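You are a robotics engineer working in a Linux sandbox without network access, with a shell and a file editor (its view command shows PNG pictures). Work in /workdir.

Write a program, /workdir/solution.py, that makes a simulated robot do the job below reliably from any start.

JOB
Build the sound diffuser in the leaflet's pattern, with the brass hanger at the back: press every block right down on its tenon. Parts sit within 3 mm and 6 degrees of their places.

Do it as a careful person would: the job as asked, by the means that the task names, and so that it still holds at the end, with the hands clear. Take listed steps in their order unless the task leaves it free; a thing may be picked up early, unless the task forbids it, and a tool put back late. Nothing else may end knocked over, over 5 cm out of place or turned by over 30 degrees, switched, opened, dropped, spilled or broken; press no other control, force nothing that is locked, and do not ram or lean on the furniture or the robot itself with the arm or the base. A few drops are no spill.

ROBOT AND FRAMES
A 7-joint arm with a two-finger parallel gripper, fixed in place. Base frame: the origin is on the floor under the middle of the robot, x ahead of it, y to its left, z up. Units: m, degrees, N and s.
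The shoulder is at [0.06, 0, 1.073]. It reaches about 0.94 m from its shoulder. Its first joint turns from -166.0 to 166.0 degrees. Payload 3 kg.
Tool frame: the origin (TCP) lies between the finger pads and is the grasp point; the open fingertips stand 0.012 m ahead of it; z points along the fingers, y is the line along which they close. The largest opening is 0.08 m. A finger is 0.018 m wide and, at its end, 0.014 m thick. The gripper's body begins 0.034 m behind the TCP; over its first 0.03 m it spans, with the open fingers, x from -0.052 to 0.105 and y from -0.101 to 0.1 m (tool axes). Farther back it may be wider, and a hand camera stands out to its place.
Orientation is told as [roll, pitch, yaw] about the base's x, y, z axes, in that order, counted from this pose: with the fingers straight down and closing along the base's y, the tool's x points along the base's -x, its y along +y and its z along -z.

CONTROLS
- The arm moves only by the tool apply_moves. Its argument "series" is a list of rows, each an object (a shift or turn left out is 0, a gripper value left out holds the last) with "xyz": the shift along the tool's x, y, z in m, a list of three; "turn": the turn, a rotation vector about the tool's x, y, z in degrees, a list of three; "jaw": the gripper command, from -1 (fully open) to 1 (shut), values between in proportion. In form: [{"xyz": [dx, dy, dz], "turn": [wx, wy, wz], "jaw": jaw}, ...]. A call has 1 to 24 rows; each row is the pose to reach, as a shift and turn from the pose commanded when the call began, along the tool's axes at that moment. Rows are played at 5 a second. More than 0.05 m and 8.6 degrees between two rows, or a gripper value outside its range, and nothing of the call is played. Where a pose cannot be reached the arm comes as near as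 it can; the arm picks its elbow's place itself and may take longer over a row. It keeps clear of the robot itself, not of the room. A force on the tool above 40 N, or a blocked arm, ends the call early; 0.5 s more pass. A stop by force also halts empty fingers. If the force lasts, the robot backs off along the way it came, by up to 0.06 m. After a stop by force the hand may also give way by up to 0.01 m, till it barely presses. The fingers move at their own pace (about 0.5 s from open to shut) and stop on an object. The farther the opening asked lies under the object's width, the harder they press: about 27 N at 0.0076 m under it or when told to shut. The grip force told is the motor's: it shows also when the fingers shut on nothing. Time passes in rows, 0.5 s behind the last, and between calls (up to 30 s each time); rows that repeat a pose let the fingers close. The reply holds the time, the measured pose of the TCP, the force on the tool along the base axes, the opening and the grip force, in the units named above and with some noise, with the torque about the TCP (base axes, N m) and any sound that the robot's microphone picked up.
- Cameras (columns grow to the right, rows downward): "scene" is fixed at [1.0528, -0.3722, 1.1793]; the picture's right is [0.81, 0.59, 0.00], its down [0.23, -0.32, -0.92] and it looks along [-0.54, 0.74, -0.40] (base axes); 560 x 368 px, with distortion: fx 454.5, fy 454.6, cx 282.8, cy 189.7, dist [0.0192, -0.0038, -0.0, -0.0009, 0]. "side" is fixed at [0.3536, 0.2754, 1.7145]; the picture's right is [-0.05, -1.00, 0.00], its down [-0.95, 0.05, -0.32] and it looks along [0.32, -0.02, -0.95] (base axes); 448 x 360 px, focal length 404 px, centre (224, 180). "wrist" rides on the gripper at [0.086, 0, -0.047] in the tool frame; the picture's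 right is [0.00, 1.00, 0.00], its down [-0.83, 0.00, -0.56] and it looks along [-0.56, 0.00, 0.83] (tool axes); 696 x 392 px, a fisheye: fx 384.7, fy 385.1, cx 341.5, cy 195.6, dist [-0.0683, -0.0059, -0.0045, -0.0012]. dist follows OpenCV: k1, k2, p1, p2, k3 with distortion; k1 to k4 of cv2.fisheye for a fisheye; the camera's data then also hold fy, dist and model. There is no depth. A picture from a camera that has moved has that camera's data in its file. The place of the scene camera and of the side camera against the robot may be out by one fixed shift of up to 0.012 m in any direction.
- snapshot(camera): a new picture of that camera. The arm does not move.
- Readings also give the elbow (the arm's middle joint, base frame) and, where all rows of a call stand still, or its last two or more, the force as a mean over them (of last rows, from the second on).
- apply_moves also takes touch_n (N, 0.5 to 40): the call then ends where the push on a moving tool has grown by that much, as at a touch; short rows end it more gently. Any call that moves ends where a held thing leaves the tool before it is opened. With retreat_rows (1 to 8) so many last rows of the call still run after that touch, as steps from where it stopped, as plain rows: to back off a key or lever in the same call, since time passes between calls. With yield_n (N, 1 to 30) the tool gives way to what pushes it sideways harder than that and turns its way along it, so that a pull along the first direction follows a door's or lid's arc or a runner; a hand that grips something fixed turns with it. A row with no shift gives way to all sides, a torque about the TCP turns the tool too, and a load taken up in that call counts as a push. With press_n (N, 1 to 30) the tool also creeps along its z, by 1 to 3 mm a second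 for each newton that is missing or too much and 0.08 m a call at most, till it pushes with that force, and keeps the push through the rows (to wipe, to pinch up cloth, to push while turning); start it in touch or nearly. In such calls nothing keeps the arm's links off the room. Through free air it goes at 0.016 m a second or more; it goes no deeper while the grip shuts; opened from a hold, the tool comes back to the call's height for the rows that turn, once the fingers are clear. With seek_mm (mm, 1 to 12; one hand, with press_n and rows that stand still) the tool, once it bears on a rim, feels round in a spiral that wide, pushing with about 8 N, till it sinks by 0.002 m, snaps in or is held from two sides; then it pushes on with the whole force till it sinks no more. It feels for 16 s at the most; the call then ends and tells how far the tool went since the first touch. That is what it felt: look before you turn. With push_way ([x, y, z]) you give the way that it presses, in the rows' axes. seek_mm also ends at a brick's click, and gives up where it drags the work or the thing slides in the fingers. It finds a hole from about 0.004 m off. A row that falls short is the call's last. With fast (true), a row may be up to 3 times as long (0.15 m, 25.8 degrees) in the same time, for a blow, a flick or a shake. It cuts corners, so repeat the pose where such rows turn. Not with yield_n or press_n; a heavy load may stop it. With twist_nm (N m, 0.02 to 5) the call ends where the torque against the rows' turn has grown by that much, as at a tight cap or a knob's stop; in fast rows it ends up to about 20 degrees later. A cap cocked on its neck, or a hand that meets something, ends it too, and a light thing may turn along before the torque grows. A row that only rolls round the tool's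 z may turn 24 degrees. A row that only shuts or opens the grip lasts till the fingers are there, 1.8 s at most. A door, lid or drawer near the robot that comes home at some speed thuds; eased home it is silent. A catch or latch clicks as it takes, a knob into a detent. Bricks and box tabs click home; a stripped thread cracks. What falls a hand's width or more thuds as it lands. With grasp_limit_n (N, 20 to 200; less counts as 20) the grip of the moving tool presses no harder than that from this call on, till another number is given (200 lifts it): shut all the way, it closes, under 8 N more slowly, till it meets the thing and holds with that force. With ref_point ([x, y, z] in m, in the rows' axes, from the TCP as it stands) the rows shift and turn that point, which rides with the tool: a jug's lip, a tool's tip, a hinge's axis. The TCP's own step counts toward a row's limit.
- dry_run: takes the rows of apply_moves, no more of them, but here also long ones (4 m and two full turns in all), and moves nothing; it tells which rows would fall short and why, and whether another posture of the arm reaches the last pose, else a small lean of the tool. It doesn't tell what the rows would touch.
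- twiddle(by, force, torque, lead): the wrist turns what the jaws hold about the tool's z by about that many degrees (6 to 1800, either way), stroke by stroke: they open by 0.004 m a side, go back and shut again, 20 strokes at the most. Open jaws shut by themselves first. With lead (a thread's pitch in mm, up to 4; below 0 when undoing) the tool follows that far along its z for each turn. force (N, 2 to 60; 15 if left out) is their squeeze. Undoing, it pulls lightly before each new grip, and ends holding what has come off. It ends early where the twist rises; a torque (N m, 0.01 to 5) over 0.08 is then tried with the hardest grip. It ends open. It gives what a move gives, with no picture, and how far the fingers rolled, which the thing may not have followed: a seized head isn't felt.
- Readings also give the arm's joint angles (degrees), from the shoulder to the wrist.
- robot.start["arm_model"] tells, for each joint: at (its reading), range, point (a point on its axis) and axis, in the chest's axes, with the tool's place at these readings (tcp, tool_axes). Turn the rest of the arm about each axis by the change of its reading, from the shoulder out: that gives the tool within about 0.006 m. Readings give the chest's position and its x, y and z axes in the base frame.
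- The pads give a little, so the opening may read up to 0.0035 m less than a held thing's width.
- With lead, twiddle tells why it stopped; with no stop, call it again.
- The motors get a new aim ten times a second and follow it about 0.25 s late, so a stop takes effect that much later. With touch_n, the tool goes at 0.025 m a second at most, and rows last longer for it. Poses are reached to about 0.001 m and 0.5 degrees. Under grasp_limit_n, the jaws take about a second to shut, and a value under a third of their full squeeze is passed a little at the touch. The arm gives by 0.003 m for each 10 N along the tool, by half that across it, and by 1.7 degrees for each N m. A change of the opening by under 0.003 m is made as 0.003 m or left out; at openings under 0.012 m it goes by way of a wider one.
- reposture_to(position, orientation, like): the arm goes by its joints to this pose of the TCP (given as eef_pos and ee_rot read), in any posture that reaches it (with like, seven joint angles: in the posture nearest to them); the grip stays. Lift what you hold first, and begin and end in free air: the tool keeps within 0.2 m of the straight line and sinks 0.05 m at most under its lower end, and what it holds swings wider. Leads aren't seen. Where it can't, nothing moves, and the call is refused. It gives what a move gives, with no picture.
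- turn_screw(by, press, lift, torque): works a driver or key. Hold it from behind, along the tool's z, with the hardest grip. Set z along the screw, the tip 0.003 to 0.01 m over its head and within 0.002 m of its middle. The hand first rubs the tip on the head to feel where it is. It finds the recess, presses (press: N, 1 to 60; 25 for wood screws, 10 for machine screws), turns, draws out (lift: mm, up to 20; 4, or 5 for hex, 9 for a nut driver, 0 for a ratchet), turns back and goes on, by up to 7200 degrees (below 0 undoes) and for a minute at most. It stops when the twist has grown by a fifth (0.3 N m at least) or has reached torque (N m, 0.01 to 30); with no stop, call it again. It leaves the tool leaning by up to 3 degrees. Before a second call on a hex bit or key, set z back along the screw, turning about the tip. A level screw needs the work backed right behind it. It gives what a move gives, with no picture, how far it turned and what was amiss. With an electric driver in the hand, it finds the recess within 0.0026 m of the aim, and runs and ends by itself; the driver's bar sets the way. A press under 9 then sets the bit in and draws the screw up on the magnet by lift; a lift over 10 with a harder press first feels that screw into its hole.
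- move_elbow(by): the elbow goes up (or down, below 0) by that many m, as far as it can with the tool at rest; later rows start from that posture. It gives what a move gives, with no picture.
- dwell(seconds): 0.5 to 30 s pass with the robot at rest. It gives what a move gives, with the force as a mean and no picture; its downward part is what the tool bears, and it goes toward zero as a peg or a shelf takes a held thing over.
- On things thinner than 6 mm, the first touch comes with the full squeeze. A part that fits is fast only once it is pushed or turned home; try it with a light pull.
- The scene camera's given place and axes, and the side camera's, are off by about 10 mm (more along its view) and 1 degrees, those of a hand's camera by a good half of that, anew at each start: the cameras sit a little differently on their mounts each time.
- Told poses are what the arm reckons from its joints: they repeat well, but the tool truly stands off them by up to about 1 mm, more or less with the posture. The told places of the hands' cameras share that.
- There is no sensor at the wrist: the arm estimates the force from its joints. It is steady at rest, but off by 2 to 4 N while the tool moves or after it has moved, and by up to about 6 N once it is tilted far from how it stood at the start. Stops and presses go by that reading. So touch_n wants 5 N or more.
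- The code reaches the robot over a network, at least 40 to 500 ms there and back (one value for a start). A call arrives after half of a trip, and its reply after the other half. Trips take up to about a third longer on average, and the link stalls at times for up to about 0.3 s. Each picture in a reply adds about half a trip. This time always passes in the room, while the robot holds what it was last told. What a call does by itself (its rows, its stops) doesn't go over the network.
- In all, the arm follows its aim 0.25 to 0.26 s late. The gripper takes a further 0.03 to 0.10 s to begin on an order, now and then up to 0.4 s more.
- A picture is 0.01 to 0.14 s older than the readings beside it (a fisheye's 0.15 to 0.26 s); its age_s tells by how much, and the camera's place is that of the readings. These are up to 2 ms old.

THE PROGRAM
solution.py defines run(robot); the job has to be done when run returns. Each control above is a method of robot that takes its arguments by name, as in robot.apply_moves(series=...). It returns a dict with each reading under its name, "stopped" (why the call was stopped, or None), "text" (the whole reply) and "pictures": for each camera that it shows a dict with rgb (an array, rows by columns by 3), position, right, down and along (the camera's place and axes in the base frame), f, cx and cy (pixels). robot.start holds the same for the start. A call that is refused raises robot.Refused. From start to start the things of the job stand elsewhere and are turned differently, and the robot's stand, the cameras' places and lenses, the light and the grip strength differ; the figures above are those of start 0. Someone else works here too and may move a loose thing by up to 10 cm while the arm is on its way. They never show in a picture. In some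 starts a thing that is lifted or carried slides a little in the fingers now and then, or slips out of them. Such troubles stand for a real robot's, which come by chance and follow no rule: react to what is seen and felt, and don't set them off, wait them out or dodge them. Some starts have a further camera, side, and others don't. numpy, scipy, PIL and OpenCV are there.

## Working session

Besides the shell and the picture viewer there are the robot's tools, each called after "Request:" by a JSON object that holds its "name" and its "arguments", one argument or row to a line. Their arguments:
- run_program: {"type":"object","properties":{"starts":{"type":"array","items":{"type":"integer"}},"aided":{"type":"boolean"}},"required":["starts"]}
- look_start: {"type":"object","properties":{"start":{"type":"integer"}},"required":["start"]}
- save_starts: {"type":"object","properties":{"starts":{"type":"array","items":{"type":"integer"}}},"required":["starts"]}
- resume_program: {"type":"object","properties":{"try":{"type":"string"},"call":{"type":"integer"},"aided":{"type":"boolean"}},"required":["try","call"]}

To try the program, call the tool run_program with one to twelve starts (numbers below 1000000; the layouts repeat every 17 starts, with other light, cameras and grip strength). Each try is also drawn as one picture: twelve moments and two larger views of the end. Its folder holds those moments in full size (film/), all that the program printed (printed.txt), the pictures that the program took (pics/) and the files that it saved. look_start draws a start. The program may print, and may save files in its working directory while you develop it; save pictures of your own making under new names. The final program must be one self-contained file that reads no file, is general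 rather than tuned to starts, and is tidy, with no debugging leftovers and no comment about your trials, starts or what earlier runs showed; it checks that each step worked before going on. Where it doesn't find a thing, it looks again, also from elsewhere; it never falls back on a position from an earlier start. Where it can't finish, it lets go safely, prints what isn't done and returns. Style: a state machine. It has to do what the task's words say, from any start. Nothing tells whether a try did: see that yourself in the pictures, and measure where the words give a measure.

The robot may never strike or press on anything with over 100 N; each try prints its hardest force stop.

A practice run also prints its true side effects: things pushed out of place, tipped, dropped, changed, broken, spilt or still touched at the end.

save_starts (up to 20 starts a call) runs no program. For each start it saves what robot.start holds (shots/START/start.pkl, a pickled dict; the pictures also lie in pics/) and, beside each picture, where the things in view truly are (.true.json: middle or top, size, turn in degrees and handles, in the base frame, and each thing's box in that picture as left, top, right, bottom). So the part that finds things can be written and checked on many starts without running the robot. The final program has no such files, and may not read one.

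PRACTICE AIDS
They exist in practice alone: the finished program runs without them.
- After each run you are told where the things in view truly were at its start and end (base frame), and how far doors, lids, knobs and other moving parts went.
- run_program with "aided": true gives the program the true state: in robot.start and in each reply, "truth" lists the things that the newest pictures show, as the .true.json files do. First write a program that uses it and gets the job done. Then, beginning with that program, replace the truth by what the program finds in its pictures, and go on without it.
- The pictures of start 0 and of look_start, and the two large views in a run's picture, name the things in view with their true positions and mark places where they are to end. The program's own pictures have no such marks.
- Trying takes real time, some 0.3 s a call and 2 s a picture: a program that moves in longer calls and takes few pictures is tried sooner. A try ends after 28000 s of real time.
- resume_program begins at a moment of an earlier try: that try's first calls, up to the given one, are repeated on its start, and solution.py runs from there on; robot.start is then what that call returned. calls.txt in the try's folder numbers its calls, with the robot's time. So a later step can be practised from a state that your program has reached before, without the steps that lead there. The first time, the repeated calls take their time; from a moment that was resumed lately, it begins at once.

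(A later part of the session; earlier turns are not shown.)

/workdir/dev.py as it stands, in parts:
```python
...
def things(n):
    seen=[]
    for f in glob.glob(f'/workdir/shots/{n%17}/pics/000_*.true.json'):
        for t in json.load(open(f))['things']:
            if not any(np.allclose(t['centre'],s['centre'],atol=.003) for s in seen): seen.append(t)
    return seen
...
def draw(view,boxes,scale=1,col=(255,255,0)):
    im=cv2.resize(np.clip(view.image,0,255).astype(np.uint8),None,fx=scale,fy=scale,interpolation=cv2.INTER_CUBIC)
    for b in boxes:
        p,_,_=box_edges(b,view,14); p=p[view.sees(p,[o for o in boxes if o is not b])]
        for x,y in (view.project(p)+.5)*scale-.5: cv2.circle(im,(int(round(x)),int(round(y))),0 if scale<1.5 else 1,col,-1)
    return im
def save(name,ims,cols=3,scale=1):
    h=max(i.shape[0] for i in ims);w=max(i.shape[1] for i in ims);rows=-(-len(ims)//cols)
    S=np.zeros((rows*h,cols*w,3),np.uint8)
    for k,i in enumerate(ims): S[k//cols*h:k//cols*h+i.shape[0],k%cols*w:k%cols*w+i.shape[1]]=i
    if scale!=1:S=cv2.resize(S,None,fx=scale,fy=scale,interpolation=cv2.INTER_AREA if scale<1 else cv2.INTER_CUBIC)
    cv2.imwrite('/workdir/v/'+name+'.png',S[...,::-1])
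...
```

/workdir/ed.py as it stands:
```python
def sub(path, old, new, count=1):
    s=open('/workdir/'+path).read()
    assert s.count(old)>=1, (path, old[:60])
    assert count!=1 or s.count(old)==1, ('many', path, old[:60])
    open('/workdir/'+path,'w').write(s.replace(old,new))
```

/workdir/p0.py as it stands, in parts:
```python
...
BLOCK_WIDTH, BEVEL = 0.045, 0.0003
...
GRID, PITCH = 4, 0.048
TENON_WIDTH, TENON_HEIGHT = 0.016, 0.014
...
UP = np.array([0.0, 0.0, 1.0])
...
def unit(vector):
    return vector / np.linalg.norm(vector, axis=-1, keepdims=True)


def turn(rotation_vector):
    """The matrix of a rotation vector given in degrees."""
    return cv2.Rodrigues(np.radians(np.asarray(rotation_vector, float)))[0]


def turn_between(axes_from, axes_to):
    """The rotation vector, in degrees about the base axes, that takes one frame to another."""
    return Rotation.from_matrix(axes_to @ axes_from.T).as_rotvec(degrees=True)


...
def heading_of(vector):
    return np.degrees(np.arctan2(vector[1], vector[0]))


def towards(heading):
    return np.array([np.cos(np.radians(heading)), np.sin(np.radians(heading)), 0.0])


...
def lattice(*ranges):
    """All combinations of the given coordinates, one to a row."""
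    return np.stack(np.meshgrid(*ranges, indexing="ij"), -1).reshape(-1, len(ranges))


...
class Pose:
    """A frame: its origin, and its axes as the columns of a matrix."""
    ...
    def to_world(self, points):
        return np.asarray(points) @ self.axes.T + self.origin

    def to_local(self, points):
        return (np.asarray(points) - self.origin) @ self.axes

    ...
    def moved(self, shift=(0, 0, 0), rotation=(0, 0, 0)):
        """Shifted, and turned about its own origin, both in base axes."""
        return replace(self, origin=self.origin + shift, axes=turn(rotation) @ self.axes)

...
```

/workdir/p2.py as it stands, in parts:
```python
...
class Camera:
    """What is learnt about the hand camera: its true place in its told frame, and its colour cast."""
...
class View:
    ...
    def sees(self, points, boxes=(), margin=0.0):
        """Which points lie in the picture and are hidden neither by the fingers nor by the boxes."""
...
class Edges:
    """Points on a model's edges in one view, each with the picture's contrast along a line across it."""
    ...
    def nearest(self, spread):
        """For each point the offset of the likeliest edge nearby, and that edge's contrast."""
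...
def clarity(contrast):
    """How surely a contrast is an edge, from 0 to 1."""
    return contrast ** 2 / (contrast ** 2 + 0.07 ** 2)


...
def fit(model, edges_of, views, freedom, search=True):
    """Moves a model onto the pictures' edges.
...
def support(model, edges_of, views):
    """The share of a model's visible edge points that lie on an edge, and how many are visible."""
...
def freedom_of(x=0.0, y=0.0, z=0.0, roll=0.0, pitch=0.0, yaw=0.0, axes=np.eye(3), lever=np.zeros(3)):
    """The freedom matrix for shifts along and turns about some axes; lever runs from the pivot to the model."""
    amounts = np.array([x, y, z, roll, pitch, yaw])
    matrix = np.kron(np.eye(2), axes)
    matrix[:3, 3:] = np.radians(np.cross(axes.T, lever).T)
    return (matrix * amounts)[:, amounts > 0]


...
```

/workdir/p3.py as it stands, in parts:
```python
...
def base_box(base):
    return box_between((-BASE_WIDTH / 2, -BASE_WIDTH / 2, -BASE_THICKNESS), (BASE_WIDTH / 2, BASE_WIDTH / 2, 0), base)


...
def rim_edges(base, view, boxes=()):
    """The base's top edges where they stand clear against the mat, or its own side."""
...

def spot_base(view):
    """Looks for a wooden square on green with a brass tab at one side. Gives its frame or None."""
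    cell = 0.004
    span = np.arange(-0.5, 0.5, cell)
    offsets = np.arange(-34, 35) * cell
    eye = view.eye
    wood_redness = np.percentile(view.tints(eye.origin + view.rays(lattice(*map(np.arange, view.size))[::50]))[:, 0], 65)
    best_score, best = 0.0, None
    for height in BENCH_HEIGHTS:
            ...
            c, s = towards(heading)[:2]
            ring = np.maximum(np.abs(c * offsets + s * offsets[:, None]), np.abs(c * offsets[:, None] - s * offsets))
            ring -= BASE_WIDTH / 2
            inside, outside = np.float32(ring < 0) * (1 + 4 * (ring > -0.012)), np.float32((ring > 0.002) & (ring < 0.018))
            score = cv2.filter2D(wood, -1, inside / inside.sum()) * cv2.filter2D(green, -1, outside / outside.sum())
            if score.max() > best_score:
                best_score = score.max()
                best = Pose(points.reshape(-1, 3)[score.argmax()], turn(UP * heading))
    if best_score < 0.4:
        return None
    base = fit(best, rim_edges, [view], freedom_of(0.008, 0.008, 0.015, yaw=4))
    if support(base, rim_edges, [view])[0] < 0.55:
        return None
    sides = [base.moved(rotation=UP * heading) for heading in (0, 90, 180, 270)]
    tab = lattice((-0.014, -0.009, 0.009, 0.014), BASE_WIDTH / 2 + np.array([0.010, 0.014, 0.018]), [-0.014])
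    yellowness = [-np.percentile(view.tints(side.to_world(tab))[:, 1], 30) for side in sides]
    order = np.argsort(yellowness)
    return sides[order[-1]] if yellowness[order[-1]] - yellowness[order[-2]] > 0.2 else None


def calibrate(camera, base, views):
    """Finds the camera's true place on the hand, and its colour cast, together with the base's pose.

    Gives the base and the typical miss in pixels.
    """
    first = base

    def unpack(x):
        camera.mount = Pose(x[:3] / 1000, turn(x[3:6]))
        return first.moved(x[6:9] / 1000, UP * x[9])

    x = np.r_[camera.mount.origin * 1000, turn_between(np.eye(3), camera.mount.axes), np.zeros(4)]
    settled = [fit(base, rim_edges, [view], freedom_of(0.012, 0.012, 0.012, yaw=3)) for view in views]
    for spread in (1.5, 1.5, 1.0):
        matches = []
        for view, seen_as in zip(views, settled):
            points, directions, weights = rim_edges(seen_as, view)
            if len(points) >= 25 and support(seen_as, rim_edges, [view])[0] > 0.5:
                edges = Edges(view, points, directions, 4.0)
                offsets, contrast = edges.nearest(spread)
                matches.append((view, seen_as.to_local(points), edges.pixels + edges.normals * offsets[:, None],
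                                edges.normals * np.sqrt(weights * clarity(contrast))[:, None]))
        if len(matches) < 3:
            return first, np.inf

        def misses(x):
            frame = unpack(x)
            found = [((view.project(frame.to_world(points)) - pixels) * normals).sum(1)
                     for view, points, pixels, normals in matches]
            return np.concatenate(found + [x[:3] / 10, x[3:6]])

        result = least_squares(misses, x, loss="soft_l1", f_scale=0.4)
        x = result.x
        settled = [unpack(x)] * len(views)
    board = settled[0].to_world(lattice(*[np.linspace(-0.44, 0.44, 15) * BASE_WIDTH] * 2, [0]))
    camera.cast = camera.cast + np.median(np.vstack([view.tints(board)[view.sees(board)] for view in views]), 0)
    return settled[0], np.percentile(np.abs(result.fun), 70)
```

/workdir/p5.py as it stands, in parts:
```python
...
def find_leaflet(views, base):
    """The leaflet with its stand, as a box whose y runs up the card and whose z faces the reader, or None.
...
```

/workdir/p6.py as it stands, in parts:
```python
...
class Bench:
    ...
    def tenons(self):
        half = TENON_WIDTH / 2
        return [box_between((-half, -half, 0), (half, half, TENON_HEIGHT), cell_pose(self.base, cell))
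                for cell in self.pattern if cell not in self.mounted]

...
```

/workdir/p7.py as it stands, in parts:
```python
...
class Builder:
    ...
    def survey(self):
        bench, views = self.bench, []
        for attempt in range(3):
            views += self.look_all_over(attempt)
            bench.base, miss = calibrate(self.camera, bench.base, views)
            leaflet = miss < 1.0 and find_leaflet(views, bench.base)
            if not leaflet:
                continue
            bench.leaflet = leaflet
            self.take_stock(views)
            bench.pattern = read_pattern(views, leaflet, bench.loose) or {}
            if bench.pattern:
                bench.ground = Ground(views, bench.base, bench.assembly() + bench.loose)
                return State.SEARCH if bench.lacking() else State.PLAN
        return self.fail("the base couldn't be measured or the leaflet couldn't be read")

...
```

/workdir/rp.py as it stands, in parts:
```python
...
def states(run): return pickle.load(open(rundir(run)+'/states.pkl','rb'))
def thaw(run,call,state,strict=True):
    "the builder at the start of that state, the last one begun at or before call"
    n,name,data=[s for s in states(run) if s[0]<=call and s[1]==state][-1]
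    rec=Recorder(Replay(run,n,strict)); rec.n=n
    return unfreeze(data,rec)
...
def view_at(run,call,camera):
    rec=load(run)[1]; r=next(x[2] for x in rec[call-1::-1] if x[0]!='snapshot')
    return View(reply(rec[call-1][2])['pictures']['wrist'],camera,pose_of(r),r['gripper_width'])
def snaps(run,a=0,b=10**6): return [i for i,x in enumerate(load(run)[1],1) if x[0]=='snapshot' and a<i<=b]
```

```bash
cd /workdir && cat dbg.py rp.py dev.py rep.py t_survey.py t_plan.py; ls runs
```

```text
# ======== development tail ========
import pickle, time, traceback
_LOG = []
def log(*a):
    _LOG.append(' '.join(str(x) for x in a))
    if _ECHO: print(_LOG[-1])
_ECHO = False
def mm(v, d=1): return '[' + ' '.join('%.*f' % (d, x) for x in np.ravel(v) * 1000) + ']'
def dg(v, d=1): return '[' + ' '.join('%.*f' % (d, x) for x in np.ravel(v)) + ']'
class Recorder:
    def __init__(s, robot):
        s.robot, s.start, s.Refused, s.rec, s.truth, s.n = robot, robot.start, robot.Refused, [], None, 0
    def __getattr__(s, name):
        def call(**kw):
            r = getattr(s.robot, name)(**kw); s.n += 1
            keep = dict(r)
            if r.get('pictures'):
                keep['pictures'] = {k: dict(p, rgb=cv2.imencode('.png', p['rgb'])[1]) for k, p in r['pictures'].items()}
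            s.rec.append((name, kw, keep))
            if r.get('truth'): s.truth = r['truth']
            if name != 'snapshot':
                opts = {k: v for k, v in kw.items() if k not in ('series', 'push_way')}
                heard = [l for l in r['text'].split('\n') if l.startswith('heard')]
                if r['stopped'] or heard or (opts and name != 'move_elbow' and opts != {'touch_n': 8.0}):
                    log('     call', s.n, name, opts, 'z%.4f' % r['eef_pos'][2], 'F', dg(r['force']), 'w%.4f' % r['gripper_width'], (r['stopped'] or '').replace('the force on the tool changed by as much as was asked; the commanded pose now lies on the row\'s line, as far along as the tool got', 'touch')[:150], *heard)
            return r
        return call
import io, zlib, os
_STATES = []
class _Pk(pickle.Pickler):
    def persistent_id(s, o):
        if isinstance(o, Recorder): return ('robot',)
        if isinstance(o, Enum): return ('enum', type(o).__name__, o.name)
        if isinstance(o, type) and globals().get(o.__name__) is o and o.__module__ == Builder.__module__: return ('cls', o.__name__)
class _Un(pickle.Unpickler):
    def persistent_load(s, p):
        return s.robot if p[0] == 'robot' else globals()[p[1]][p[2]] if p[0] == 'enum' else globals()[p[1]]
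def freeze(b):
    f = io.BytesIO(); _Pk(f).dump(b); return zlib.compress(f.getvalue(), 1)
def unfreeze(data, robot):
    u = _Un(io.BytesIO(zlib.decompress(data))); u.robot = robot; b = u.load()
    if 'arm_model' in robot.start:
        for k, v in vars(Builder(robot)).items(): vars(b).setdefault(k, v)
    return b
def _wrap(name):
    f = getattr(Builder, name)
    def g(s):
        _STATES.append((s.robot.n, name, freeze(s)))
        t = time.time(); nxt = f(s); B = s.bench; x = ''
        uv = lambda p: mm(B.base.to_local(p), 0)
        if name == 'plan' and nxt is State.APPROACH:
            m = s.move; h, l = s.chain.split(m.tool); x = '%s %s%s %s h%d p%d cost%.1f' % (m.purpose.name, m.block.colour, '' if m.block.upright() else '_', uv(m.block.origin), h, l[1], m.cost)
        if name == 'carry' and s.held: x = 'to %s %s' % (s.cell, uv(s.target.origin))
        if name in ('survey', 'search') and B: x = 'lacking %s ' % B.lacking() + ' '.join(b.colour[0] + ('' if b.upright() else '_') + ('' if b.ends_known else '?') + uv(b.origin) + ('L%d' % np.linalg.norm(b.lean()) if np.linalg.norm(b.lean()) > 3 else '') for b in B.loose)
        if name == 'survey': x += ' cam %s %s cast %s' % (mm(s.camera.mount.origin), dg(turn_between(np.eye(3), s.camera.mount.axes)), dg(s.camera.cast, 2))
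        log('%s>%s #%d %.0fs q%s' % (name.upper(), nxt.name, s.robot.n, time.time() - t, dg(s.arm.joints[2:6], 0)), x)
        return nxt
    setattr(Builder, name, g)
for _s in State:
    if _s is not State.DONE: _wrap(_s.name.lower())
def _spy(owner, name, say):
    f = getattr(owner, name) if owner else globals()[name]
    def g(*a, **k):
        before = say(None, *a) ; r = f(*a, **k); t = say((before, r), *a)
        if t: log('   ', t)
        return r
    setattr(owner, name, g) if owner else globals().__setitem__(name, g)
_spy(None, 'fit_in_hand', lambda r, held, view, others: r and ('hand ' + ('NONE' if r[1] is None else '%s d%s rot%s ev%.2f' % (mm(r[1].origin), mm(r[1].origin - held.origin), dg(turn_between(held.axes, r[1].axes)), evidence(r[1].carried_by(view.tool), [view], others)))))
_spy(Bench, 'refit_base', lambda r, B, *a: B.base if r is None else 'base d%s yaw%.2f sup%.2f' % (mm(r[0].to_local(B.base.origin)[:2]), turn_between(r[0].axes, B.base.axes)[2], r[1]))
_spy(Bench, 'route', lambda r, *a: r and r[1] is None and 'NO ROUTE')
_spy(Builder, 'setback', lambda r, s, *a: r and 'SETBACK %d at line %s' % (s.setbacks, traceback.extract_stack()[-3].name + str(traceback.extract_stack()[-3].lineno)))
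def run(robot):
    rec = Recorder(robot); t = time.time()
    if 'RESUME' in globals():
        n, name, data = [s for s in pickle.load(open('/workdir/runs/%s/states.pkl' % RESUME[0], 'rb')) if s[0] == RESUME[1]][RESUME[2] if len(RESUME) > 2 else -1]
        rec.start = dict(pickle.load(open('/workdir/runs/%s/rec.pkl' % RESUME[0], 'rb'))[0]); b = unfreeze(data, rec); first = State[name.upper()]
    else: b = Builder(rec); first = State.FIND_BASE
    try: SCRIPT(b) if 'SCRIPT' in globals() else b.run(first)
    except Exception:
        log(traceback.format_exc()); print(traceback.format_exc()[-600:])
    print('mounted', b.bench and len(b.bench.mounted), 'setbacks', b.setbacks, 'grasps', b.grasps, 'calls', rec.n, 'real %.0f' % (time.time() - t))
    pickle.dump(_STATES, open('states.pkl', 'wb'))
    open('log.txt', 'w').write('\n'.join(_LOG) + '\n')
    pickle.dump((dict(rec.start), rec.rec), open('rec.pkl', 'wb'))
# offline replay: exec this; b = thaw('008_start0', call, 'state')
exec(open('/workdir/dev.py').read())
exec(compile(open('/workdir/dbg.py').read(),'/workdir/dbg.py','exec'),globals())
_ECHO=True
class Diverged(BaseException): pass
class Replay:
    class Refused(Exception): pass
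    def __init__(s,run,n=0,strict=True): s.start,s.rec=load(run); s.i=n; s.strict=strict
    def __getattr__(s,name):
        if name.startswith('_'): raise AttributeError(name)
        def call(**kw):
            if s.i>=min(len(s.rec),int(os.environ.get("UPTO",10**6))): raise Diverged('end')
            n,k,r=s.rec[s.i]
            if n!=name or s.strict and 'series' in kw and (np.abs(np.array(kw['series'][-1]['xyz'])-k['series'][-1]['xyz']).max()>.003): raise Diverged(f'call {s.i+1}: {name} vs {n}')
            s.i+=1; return reply(r)
        return call
def reply(r):
    r=dict(r)
    if r.get('pictures'): r['pictures']={k:dict(p,rgb=cv2.imdecode(p['rgb'],1)) for k,p in r['pictures'].items()}
    return r
_RUNS={}
def rundir(run): return glob.glob(f'/workdir/runs/{run}*')[0]
def load(run):
    if run not in _RUNS: _RUNS[run]=pickle.load(open(rundir(run)+'/rec.pkl','rb'))
    return _RUNS[run]
def states(run): return pickle.load(open(rundir(run)+'/states.pkl','rb'))
def thaw(run,call,state,strict=True):
    "the builder at the start of that state, the last one begun at or before call"
    n,name,data=[s for s in states(run) if s[0]<=call and s[1]==state][-1]
    rec=Recorder(Replay(run,n,strict)); rec.n=n
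    return unfreeze(data,rec)
def step(b,state):
    try: return getattr(b,state)()
    except Diverged as e: print('diverged',e)
def pose_of(r): return Pose(np.array(r['eef_pos']),Rotation.from_euler('xyz',r['ee_rot'],degrees=True).as_matrix()@FINGERS_DOWN)
def view_at(run,call,camera):
    rec=load(run)[1]; r=next(x[2] for x in rec[call-1::-1] if x[0]!='snapshot')
    return View(reply(rec[call-1][2])['pictures']['wrist'],camera,pose_of(r),r['gripper_width'])
def snaps(run,a=0,b=10**6): return [i for i,x in enumerate(load(run)[1],1) if x[0]=='snapshot' and a<i<=b]
import pickle,json,glob,os,sys,time
for _p in sorted(glob.glob('/workdir/p[0-9].py')): exec(compile(open(_p).read(),_p,'exec'),globals())
np.set_printoptions(precision=4,suppress=True,linewidth=170)
def survey(n,run='006'):
    f=glob.glob(f'/workdir/runs/*_start{n}/survey.pkl')[0]
    d=pickle.load(open(f,'rb')); cam=Camera()
    views=[View(p,cam,Pose(o,a),op) for p,o,a,op in d['rec']]
    c=f'/tmp/cal{n}.pkl'
    if not os.path.exists(c):
        base,miss=calibrate(cam,Pose(*d['base']),views); pickle.dump((base.origin,base.axes,cam.mount.origin,cam.mount.axes,cam.cast),open(c,'wb'))
    a,b,c,e,cam.cast=pickle.load(open(c,'rb')); cam.mount=Pose(c,e)
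    return d['start'],cam,views,Pose(a,b)
def things(n):
    seen=[]
    for f in glob.glob(f'/workdir/shots/{n%17}/pics/000_*.true.json'):
        for t in json.load(open(f))['things']:
            if not any(np.allclose(t['centre'],s['centre'],atol=.003) for s in seen): seen.append(t)
    return seen
def truth_blocks(n,views=None):
    out=[]
    for t in things(n):
        col=t['name'].split()[0]
        if col not in HEIGHTS: continue
        if t['tilt']<20: out.append(Block.of(col,t['centre'],turn(UP*t['yaw'])))
        else:
            c=[Block.of(col,t['centre'],turn(UP*(t['yaw']+k))@turn([0,90,0])) for k in (0,90)]
            if views:
                e=lambda b,v:(lambda p,d,o:(p[v.sees(p)],d[v.sees(p)],np.ones(v.sees(p).sum())))(*box_edges(b,v,8))
                s=[support(b,e,views)[0] for b in c]; c=[c[int(np.argmax(s))]]
            out.append(c[0])
    return out
def draw(view,boxes,scale=1,col=(255,255,0)):
    im=cv2.resize(np.clip(view.image,0,255).astype(np.uint8),None,fx=scale,fy=scale,interpolation=cv2.INTER_CUBIC)
    for b in boxes:
        p,_,_=box_edges(b,view,14); p=p[view.sees(p,[o for o in boxes if o is not b])]
        for x,y in (view.project(p)+.5)*scale-.5: cv2.circle(im,(int(round(x)),int(round(y))),0 if scale<1.5 else 1,col,-1)
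    return im
def save(name,ims,cols=3,scale=1):
    h=max(i.shape[0] for i in ims);w=max(i.shape[1] for i in ims);rows=-(-len(ims)//cols)
    S=np.zeros((rows*h,cols*w,3),np.uint8)
    for k,i in enumerate(ims): S[k//cols*h:k//cols*h+i.shape[0],k%cols*w:k%cols*w+i.shape[1]]=i
    if scale!=1:S=cv2.resize(S,None,fx=scale,fy=scale,interpolation=cv2.INTER_AREA if scale<1 else cv2.INTER_CUBIC)
    cv2.imwrite('/workdir/v/'+name+'.png',S[...,::-1])
def scatter(groups,xr,yr,size=600,tick=.25):
    im=np.full((size,size,3),255,np.uint8)
    X=lambda x:((x-xr[0])/(xr[1]-xr[0])*size).astype(int); Y=lambda y:(size-(y-yr[0])/(yr[1]-yr[0])*size).astype(int)
    for x in np.arange(np.ceil(xr[0]/tick)*tick,xr[1],tick): cv2.line(im,(X(x),0),(X(x),size),(220,220,220)); cv2.putText(im,'%.2f'%x,(X(x),size-4),0,.35,(0,0,0))
    for y in np.arange(np.ceil(yr[0]/tick)*tick,yr[1],tick): cv2.line(im,(0,Y(y)),(size,Y(y)),(220,220,220)); cv2.putText(im,'%.2f'%y,(2,Y(y)),0,.35,(0,0,0))
    for x,y,c in groups:
        a,b=X(x),Y(y); ok=(a>=0)&(a<size)&(b>=0)&(b<size); im[b[ok],a[ok]]=c
    return im
def found(n): return [Block.of(c,o,a) for c,o,a in pickle.load(open(f'/tmp/blocks{n}.pkl','rb'))]
def bench_of(n):
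    st,cam,views,base=survey(n); F=found(n); B=Bench(Chain(st),base)
    o,a,h,B.pattern=pickle.load(open(f'/tmp/leaf{n}.pkl','rb')); B.leaflet=Box(o,a,h); B.loose=F
    B.ground=Ground(views,base,F+[base_box(base)]); return B
def uv(B,p): return '(%d,%d)'%tuple(B.base.to_local(p)[:2]*1000)
import sys,glob,re
# rep.py RUN [ctx]: setbacks with context, and insert/press statistics
ctx=int(sys.argv[2]) if len(sys.argv)>2 else 4
for d in sorted(glob.glob(f'/workdir/runs/{sys.argv[1]}*')):
    L=open(d+'/log.txt').read().split('\n'); print('==',d.split('/')[-1], re.search(r'cam .*',' '.join(l for l in L if l.startswith('SURVEY'))+' cam -').group(0)[:50])
    print('  '+' '.join((lambda m:m[1][:2].lower()+':'+m[2][0]+('_' if m[2][-1]=='_' else '')+(m[3] if abs(int(m[3]))>4 else '') if m[1]!='MOUNT' else m[2][0].upper()+(m[3] if abs(int(m[3]))>4 else ''))(m) if m else '!' for l in L for m in [re.search(r'(MOUNT|PARK|PREPARE) (\w+) .* p(-?\d+)',l)] if m or 'SETBACK' in l))
    ins=[l for l in L if "'touch_n': 12" in l]; print('  ins stops',sum('stopped' in l for l in ins),'of',len(ins),'seeks',sum('seek_mm' in l for l in L),'2nd press',sum("'touch_n': 30" in l for l in L),'snaps',sum('snap' in l for l in L),'heard',[l.split('heard')[-1] for l in L if 'heard' in l and 'snap' not in l])
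    last=-9
    for i,l in enumerate(L):
        if ctx and ('SETBACK' in l or 'Traceback' in l or 'force on the tool' in l):
            for k in range(max(i-ctx,last+1),i+2): print('   ',k,L[k].strip()[:170])
            last=i+1
# survey regression on stored pictures: args are 006 layouts (0..8) or run names
exec(open('/workdir/rp.py').read()); _ECHO=False
for a in sys.argv[1:]:
    t0=time.time()
    if a.isdigit():
        n=int(a); d=pickle.load(open(glob.glob(f'/workdir/runs/*_start{n}/survey.pkl')[0],'rb')); cam=Camera(); base=Pose(*d['base']); st=d['start']
        views=[View(p,cam,Pose(o,ax),op) for p,o,ax,op in d['rec']]
    else:
        n=int(a.split('start')[1]); b=thaw(a,10**6,'survey'); cam=b.camera; base=b.bench.base; st=load(a)[0]; S=states(a); i=[s[1] for s in S].index('survey')
        views=[view_at(a,c,cam) for c in snaps(a,S[i][0],S[i+1][0])]
    base,miss=calibrate(cam,base,views); L=find_leaflet(views,base)
    F=find_blocks(views,base,WORK_AREA,[base.origin[2]-.02],[],[base_box(base),L]); pat=read_pattern(views,L,F); G=Ground(views,base,F+[base_box(base)])
    T=things(n); E=np.array([min((b.origin-t['centre'] for t in T),key=np.linalg.norm) for b in F])*1000
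    print(a,len(F),'miss %.2f'%miss,'cam',mm(cam.mount.origin),'err',dg(E.mean(0)),dg(np.abs(E-E.mean(0)).max(0)),pat and '/'.join(''.join(pat[i,j][0] for j in range(4)) for i in range(4)),'mat',mm(G.mat.half,0),'z%.4f'%base.origin[2],'%ds'%(time.time()-t0),flush=True)
    if a.isdigit():
        pickle.dump((base.origin,base.axes,cam.mount.origin,cam.mount.axes,cam.cast),open(f'/tmp/cal{n}.pkl','wb')); pickle.dump((L.origin,L.axes,L.half,pat),open(f'/tmp/leaf{n}.pkl','wb')); pickle.dump([(b.colour,b.origin,b.axes) for b in F],open(f'/tmp/blocks{n}.pkl','wb'))
exec(open('/workdir/dev.py').read())
for a in sys.argv[1:]:
    n=int(a.rstrip('f')); B=bench_of(n); t0=time.time(); L=[]; heading=45; worst=0
    for b in B.loose:
        b.ends_known=True
        if a.endswith('f') and not b.upright(): b.axes=b.axes@turn([180,0,0])
    while B.due_cells() and len(L)<45 and not (len(L)>3 and L[-1]==L[-2] and ':' in L[-1]):
        t1=time.time(); m=B.next_move(heading); worst=max(worst,time.time()-t1)
        if not m: L.append('STUCK'); break
        held=m.held(); b=m.block; pitch=B.chain.split(m.tool)[1][1]
        tag=b.colour[0]+('' if b.upright() else '_')+(('%+d'%round(pitch)) if abs(pitch)>3 else '')
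        if m.purpose is Purpose.MOUNT:
            B.loose.remove(b); w=B.mountings(held,B.chain.split(m.tool)[0],B.loose)[0]; B.mounted.append(w[1]); heading=B.chain.split(w[2]@held.inverse())[0]; L.append(tag.upper())
        else:
            p=B.resting_place(m,held); L.append(m.purpose.name[:2].lower()+':'+tag+uv(B,b.origin)+'>'+('' if p.upright() else '_')+uv(B,p.origin)); b.move_to(p); heading=B.chain.split(p@held.inverse())[0]
    print(a,len(L),'%.0fs worst %.0fs'%(time.time()-t0,worst),' '.join(L),flush=True)
002_start0
003_start0
004_start0
005_start0
006_start0
006_start1
006_start2
006_start3
006_start4
006_start5
006_start6
006_start7
006_start8
007_start0
008_start0
009_start1
009_start14
009_start2
009_start3
010_start10
010_start2
010_start4
010_start5
010_start6
010_start7
010_start8
010_start9
011_start2
012_start2
013_start2
```

```bash
cd /workdir && export OMP_NUM_THREADS=1 && cat runs/010_start5/log.txt | cut -c1-250 && cat > /tmp/a.py <<'E'
exec(open('/workdir/rp.py').read()); _ECHO=False
a='010_start5'
b=thaw(a,10**6,'survey'); cam=b.camera; base=b.bench.base
print(base.origin, heading_of(base.axes[:,0]))
print([t for t in things(5) if 'base' in t['name']])
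S=states(a); print([(s[0],s[1]) for s in S])
sn=snaps(a); print(sn)
views=[view_at(a,c,cam) for c in sn[:12]]
save('s5',[draw(v,[base_box(base)]) for v in views],3,0.7)
E
python3 /tmp/a.py
```

```text
FIND_BASE>SURVEY #2 6s q[-12 121 -1 71] 
SURVEY>GIVE_UP #91 148s q[20 107 -6 63] lacking ['black', 'teal', 'cream', 'orange']  cam [-5.1 -15.9 21.8] [-0.7 0.0 0.2] cast [0.28 -0.42 4.58]
GIVE_UP>DONE #92 6s q[21 102 -5 70] 
[0.6038 0.3711 0.7879] -45.25642630138902
[]
[(0, 'find_base'), (2, 'survey'), (91, 'give_up')]
[2, 7, 10, 12, 15, 18, 21, 24, 26, 28, 31, 34, 38, 40, 43, 46, 49, 52, 55, 58, 61, 64, 69, 71, 73, 75, 77, 79, 81, 83, 85, 88, 91]
```

View /workdir/v/s5.png

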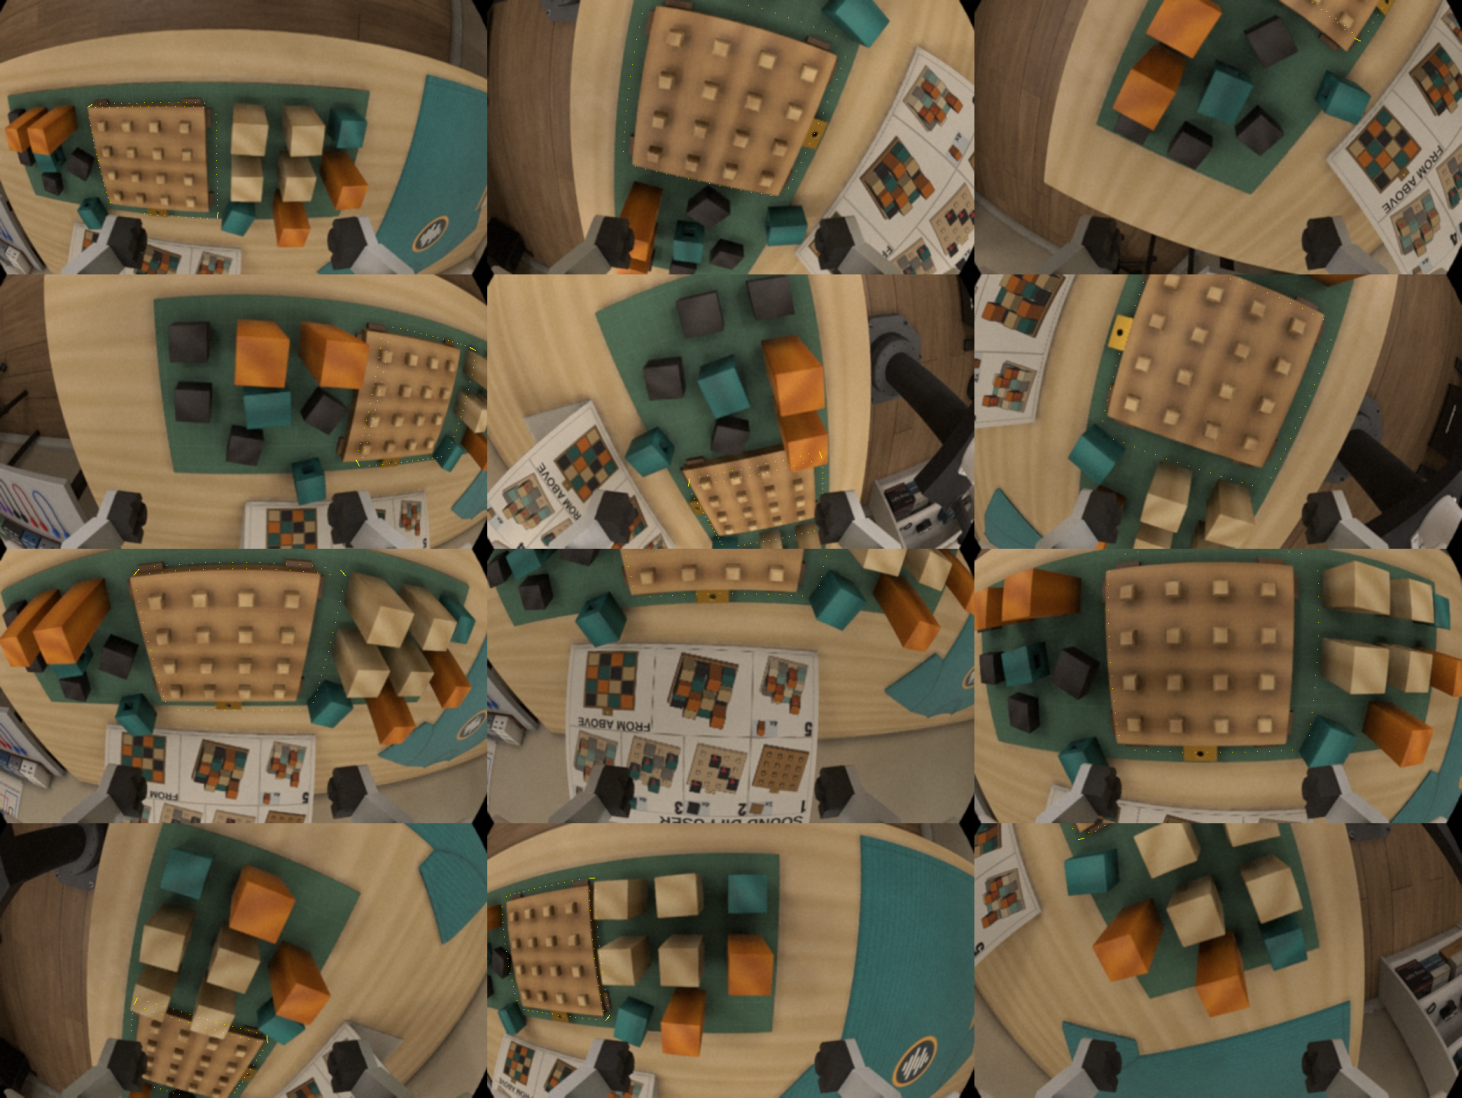

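```bash
cd /workdir && export OMP_NUM_THREADS=1 && cat > /tmp/a.py <<'E'
exec(open('/workdir/rp.py').read()); _ECHO=False
def tenon_edges(base, view):
    points, directions = [], []
    spots=np.array([-0.25,0,0.25])*TENON_WIDTH
    middles=lattice(*[(np.arange(GRID)-1.5)*PITCH]*2,[TENON_HEIGHT])
    eye=base.to_local(view.eye.origin)
    for h in (0,90,180,270):
        out,along=towards(h),towards(h+90)
        m=middles[(eye-middles)@out<0]
        p=(m[:,None]+out*(TENON_WIDTH/2-.0005)+spots[:,None]*along).reshape(-1,3)
        points.append(p); directions+=[base.axes@along]*len(p)
    points=base.to_world(np.vstack(points)); seen=view.sees(points)
    return points[seen],np.array(directions)[seen],np.full(seen.sum(),.5)
def both(base,view): return tuple(np.concatenate(p) for p in zip(rim_edges(base,view),tenon_edges(base,view)))
for a in [os.path.basename(d) for d in sorted(glob.glob('runs/0[01][09]_*'))]:
    b=thaw(a,10**6,'survey'); base=b.bench.base
    v=view_at(a,states(a)[1][0],Camera())
    out=[]
    for dz in (-0.03,-0.015,0,0.015,0.03):
        ray=unit(v.eye.origin-base.origin); s=base.moved(ray*dz/ray[2])
        f=fit(s,both,[v],freedom_of(0.008,0.008,0.015,yaw=4))
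        out.append('%.3f r%.2f t%.2f'%(f.origin[2],support(f,rim_edges,[v])[0],support(f,tenon_edges,[v])[0]))
    print(a,'%.3f r%.2f t%.2f |'%(base.origin[2],support(base,rim_edges,[v])[0],support(base,tenon_edges,[v])[0]),' | '.join(out))
E
python3 /tmp/a.py
```

```text
009_start1 0.774 r0.95 t0.76 | 0.774 r0.67 t0.38 | 0.774 r0.98 t0.71 | 0.774 r0.98 t0.71 | 0.774 r0.98 t0.71 | 0.774 r0.97 t0.72
009_start14 0.762 r0.95 t0.74 | 0.763 r0.97 t0.80 | 0.763 r0.97 t0.80 | 0.764 r0.97 t0.80 | 0.764 r0.97 t0.80 | 0.764 r0.97 t0.80
009_start2 0.773 r0.97 t0.53 | 0.773 r0.97 t0.73 | 0.773 r0.97 t0.73 | 0.773 r0.97 t0.74 | 0.773 r0.97 t0.74 | 0.773 r0.97 t0.74
009_start3 0.781 r0.89 t0.24 | 0.765 r0.97 t0.71 | 0.765 r0.96 t0.71 | 0.766 r0.95 t0.71 | 0.796 r0.90 t0.29 | 0.805 r0.92 t0.26
010_start10 0.772 r0.96 t0.61 | 0.771 r0.96 t0.68 | 0.771 r0.95 t0.67 | 0.772 r0.95 t0.67 | 0.772 r0.95 t0.67 | 0.772 r0.95 t0.67
010_start2 0.773 r0.97 t0.69 | 0.773 r0.97 t0.73 | 0.773 r0.97 t0.74 | 0.773 r0.97 t0.74 | 0.773 r0.97 t0.74 | 0.773 r0.97 t0.74
010_start4 0.778 r0.97 t0.76 | 0.755 r0.74 t0.17 | 0.778 r0.97 t0.82 | 0.778 r0.97 t0.82 | 0.778 r0.97 t0.82 | 0.778 r0.97 t0.82
010_start5 0.788 r0.91 t0.18 | 0.763 r0.97 t0.68 | 0.764 r0.95 t0.68 | 0.795 r0.87 t0.23 | 0.796 r0.87 t0.21 | 0.799 r0.83 t0.28
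010_start6 0.783 r0.96 t0.68 | 0.780 r0.96 t0.73 | 0.781 r0.96 t0.73 | 0.781 r0.96 t0.72 | 0.782 r0.96 t0.71 | 0.809 r0.90 t0.31
010_start7 0.767 r0.97 t0.50 | 0.766 r0.97 t0.52 | 0.767 r0.92 t0.80 | 0.767 r0.89 t0.81 | 0.767 r0.89 t0.81 | 0.767 r0.88 t0.81
010_start8 0.758 r0.97 t0.70 | 0.758 r0.96 t0.82 | 0.758 r0.96 t0.83 | 0.758 r0.96 t0.83 | 0.758 r0.96 t0.82 | 0.758 r0.96 t0.82
010_start9 0.766 r0.97 t0.65 | 0.765 r0.69 t0.29 | 0.766 r0.95 t0.76 | 0.766 r0.95 t0.76 | 0.766 r0.95 t0.77 | 0.766 r0.95 t0.77
```

```bash
cd /workdir && export OMP_NUM_THREADS=1 && cat > /tmp/e.py <<'E'
from ed import sub
sub('p3.py','''def spot_base(view):''','''def bare_edges(base, view):
    """The edges of the empty base: its rim, and the far top edges of its tenons."""
    middles = lattice(*[(np.arange(GRID) - (GRID - 1) / 2) * PITCH] * 2, [TENON_HEIGHT])
    spots = np.array([[-0.25], [0], [0.25]]) * TENON_WIDTH
    found = [rim_edges(base, view)]
    for heading in (0, 90, 180, 270):
        out, along = towards(heading), towards(heading + 90)
        far = middles[(base.to_local(view.eye.origin) - middles) @ out < 0]
        points = base.to_world(far[:, None] + out * (TENON_WIDTH / 2 - 2 * BEVEL) + spots * along).reshape(-1, 3)
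        points = points[view.sees(points)]
        found.append((points, np.tile(base.axes @ along, (len(points), 1)), np.full(len(points), 0.5)))
    return tuple(np.concatenate(part) for part in zip(*found))


def align_base(base, view):
    """The empty base as one view shows it, given roughly where it is; None if the view doesn't bear it out."""
    ray = unit(view.eye.origin - base.origin)
    fits = [fit(base.moved(ray * nearer), bare_edges, [view], freedom_of(0.010, 0.010, 0.012, yaw=4))
            for nearer in (0, -0.022, 0.022)]
    shares, counts = np.array([support(fitted, bare_edges, [view]) for fitted in fits]).T
    best = np.argmax(shares * counts / (counts + 10))
    return fits[best] if shares[best] > 0.55 and counts[best] > 30 else None


def spot_base(view):''')
sub('p3.py','''    if best_score < 0.4:
        return None
    base = fit(best, rim_edges, [view], freedom_of(0.008, 0.008, 0.015, yaw=4))
    if support(base, rim_edges, [view])[0] < 0.55:
        return None
''','''    base = best_score > 0.4 and align_base(best, view)
    if not base:
        return None
''')
sub('p3.py','''    Gives the base and the typical miss in pixels.
    """
    first = base

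    def unpack(x):
        camera.mount = Pose(x[:3] / 1000, turn(x[3:6]))
        return first.moved(x[6:9] / 1000, UP * x[9])

    x = np.r_[camera.mount.origin * 1000, turn_between(np.eye(3), camera.mount.axes), np.zeros(4)]
    settled = [fit(base, rim_edges, [view], freedom_of(0.012, 0.012, 0.012, yaw=3)) for view in views]
    for spread in (1.5, 1.5, 1.0):
        matches = []
        for view, seen_as in zip(views, settled):
            points, directions, weights = rim_edges(seen_as, view)
            if len(points) >= 25 and support(seen_as, rim_edges, [view])[0] > 0.5:
                edges = Edges(view, points, directions, 4.0)
                offsets, contrast = edges.nearest(spread)
                matches.append((view, seen_as.to_local(points), edges.pixels + edges.normals * offsets[:, None],
                                edges.normals * np.sqrt(weights * clarity(contrast))[:, None]))
        if len(matches) < 3:
            return first, np.inf
''','''    Gives the base, or None where the views don't agree on it.
    """
    def unpack(x):
        camera.mount = Pose(x[:3] / 1000, turn(x[3:6]))
        return base.moved(x[6:9] / 1000, UP * x[9])

    x = np.zeros(10)
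    settled = [align_base(unpack(x), view) for view in views]
    for spread in (1.5, 1.5, 1.0):
        matches = []
        for view, seen_as in zip(views, settled):
            share, count = support(seen_as, rim_edges, [view]) if seen_as else (0, 0)
            if share > 0.5 and count > 20:
                points, directions, weights = rim_edges(seen_as, view)
                edges = Edges(view, points, directions, 4.0)
                offsets, contrast = edges.nearest(spread)
                matches.append((view, seen_as.to_local(points), edges.pixels + edges.normals * offsets[:, None],
                                edges.normals * np.sqrt(weights * clarity(contrast))[:, None]))
        if len(matches) < 3:
            return None
''')
sub('p3.py','''    return settled[0], np.percentile(np.abs(result.fun), 70)
''','''    return settled[0] if np.percentile(np.abs(result.fun), 70) < 0.6 else None
''')
sub('p7.py','''            bench.base, miss = calibrate(self.camera, bench.base, views)
            leaflet = miss < 1.0 and find_leaflet(views, bench.base)
            if not leaflet:
                continue
            bench.leaflet = leaflet
''','''            base = calibrate(self.camera, bench.base, views)
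            leaflet = base and find_leaflet(views, base)
            if not leaflet:
                continue
            bench.base, bench.leaflet = base, leaflet
''')
sub('t_survey.py','''        views=[view_at(a,c,cam) for c in snaps(a,S[i][0],S[i+1][0])]
    base,miss=calibrate(cam,base,views); L''','''        views=[view_at(a,c,cam) for c in snaps(a,S[i][0],S[i+1][0])][:11]; base=spot_base(view_at(a,S[i][0],cam))
    _ls=least_squares
    def least_squares(*a,**k):
        global miss,nm; r=_ls(*a,**k); miss=np.percentile(np.abs(r.fun),70); nm=len(r.fun); return r
    base=calibrate(cam,base,views); least_squares=_ls; L''')
sub('t_survey.py',"'miss %.2f'%miss,","'miss %.2f/%d'%(miss,nm),")
E
python3 /tmp/e.py; (python3 t_survey.py 010_start5 009_start3 010_start6 009_start1 009_start14 010_start2 0 1 2 3 > /tmp/o1 2>&1 & python3 t_survey.py 010_start4 010_start7 010_start8 010_start9 010_start10 4 5 6 7 8 > /tmp/o2 2>&1; wait); cat /tmp/o1 /tmp/o2
```

```text
010_start5 16 miss 0.25/734 cam [0.7 0.9 -7.4] err [-0.0 -0.3 0.9] [0.5 0.5 1.1] otcb/bcot/cbto/tobc mat [130 368 8] z0.7662 20s
009_start3 16 miss 0.35/697 cam [1.7 4.4 1.6] err [-0.4 -1.2 -0.4] [0.8 0.5 0.9] otcb/bcot/cbto/tobc mat [130 364 8] z0.7654 23s
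010_start6 16 miss 0.25/765 cam [-5.0 2.3 8.6] err [0.3 0.7 -0.0] [1.1 0.7 0.7] otcb/bcot/cbto/tobc mat [130 366 8] z0.7656 20s
009_start1 16 miss 0.21/732 cam [1.2 -3.8 6.9] err [-0.2 -0.1 -0.2] [0.7 0.5 0.6] otcb/bcot/cbto/tobc mat [132 368 8] z0.7654 20s
009_start14 16 miss 0.19/736 cam [1.6 1.7 -4.9] err [0.2 0.1 0.6] [1.3 0.9 0.6] otcb/bcot/cbto/tobc mat [130 368 8] z0.7660 21s
010_start2 16 miss 0.25/763 cam [3.0 -5.0 5.5] err [0.2 0.7 1.4] [0.8 0.6 0.6] otcb/bcot/cbto/tobc mat [130 366 8] z0.7669 19s
0 16 miss 0.23/835 cam [-0.7 0.5 1.6] err [-0.0 0.3 0.5] [0.6 0.5 0.5] otcb/bcot/cbto/tobc mat [132 366 8] z0.7661 18s
1 16 miss 0.22/856 cam [1.2 -3.5 7.2] err [-0.2 -0.1 -0.0] [0.5 0.5 0.5] otcb/bcot/cbto/tobc mat [132 368 8] z0.7652 20s
2 16 miss 0.19/877 cam [3.1 -5.0 5.6] err [0.3 0.6 1.2] [0.8 0.4 0.7] otcb/bcot/cbto/tobc mat [130 366 8] z0.7667 20s
3 16 miss 0.30/842 cam [1.0 4.3 2.2] err [-0.1 -1.2 -0.8] [0.8 0.6 1.1] otcb/bcot/cbto/tobc mat [130 364 8] z0.7648 21s
010_start4 16 miss 0.28/767 cam [0.8 -5.4 10.0] err [0.7 -1.3 0.7] [0.6 0.9 1.1] otcb/bcot/cbto/tobc mat [130 366 8] z0.7661 21s
010_start7 16 miss 0.23/716 cam [3.4 0.9 -1.0] err [0.5 0.2 0.9] [0.8 0.6 1.5] otcb/bcot/cbto/tobc mat [132 368 8] z0.7664 21s
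010_start8 16 miss 0.20/722 cam [-2.9 3.8 -5.8] err [-0.0 0.0 0.1] [0.7 0.6 0.7] otcb/bcot/cbto/tobc mat [132 368 8] z0.7654 21s
010_start9 16 miss 0.28/713 cam [1.4 -0.2 -2.2] err [0.4 0.1 0.5] [0.7 0.6 0.5] otcb/bcot/cbto/tobc mat [132 368 8] z0.7658 21s
010_start10 16 miss 0.21/737 cam [1.9 -1.2 4.9] err [0.4 -0.0 0.3] [0.6 0.7 0.6] otcb/bcot/cbto/tobc mat [130 366 8] z0.7657 22s
4 16 miss 0.28/848 cam [0.9 -5.8 10.5] err [0.5 -1.4 0.2] [2.9 0.8 0.9] otcb/bcot/cbto/tobc mat [130 364 8] z0.7656 18s
5 16 miss 0.26/829 cam [1.2 0.3 -7.4] err [-0.2 -0.3 0.8] [0.6 0.4 0.6] otcb/bcot/cbto/tobc mat [132 366 8] z0.7664 15s
6 16 miss 0.28/859 cam [-4.8 2.2 8.8] err [0.3 0.8 -0.1] [1.2 0.7 0.7] otcb/bcot/cbto/tobc mat [130 364 8] z0.7654 16s
7 16 miss 0.23/836 cam [3.3 0.6 -0.5] err [0.5 0.1 0.5] [0.7 0.7 0.5] otcb/bcot/cbto/tobc mat [132 364 8] z0.7660 20s
8 16 miss 0.24/828 cam [-2.7 3.6 -5.6] err [-0.1 0.1 -0.1] [0.6 0.5 0.6] otcb/bcot/cbto/tobc mat [130 366 8] z0.7653 19s
```

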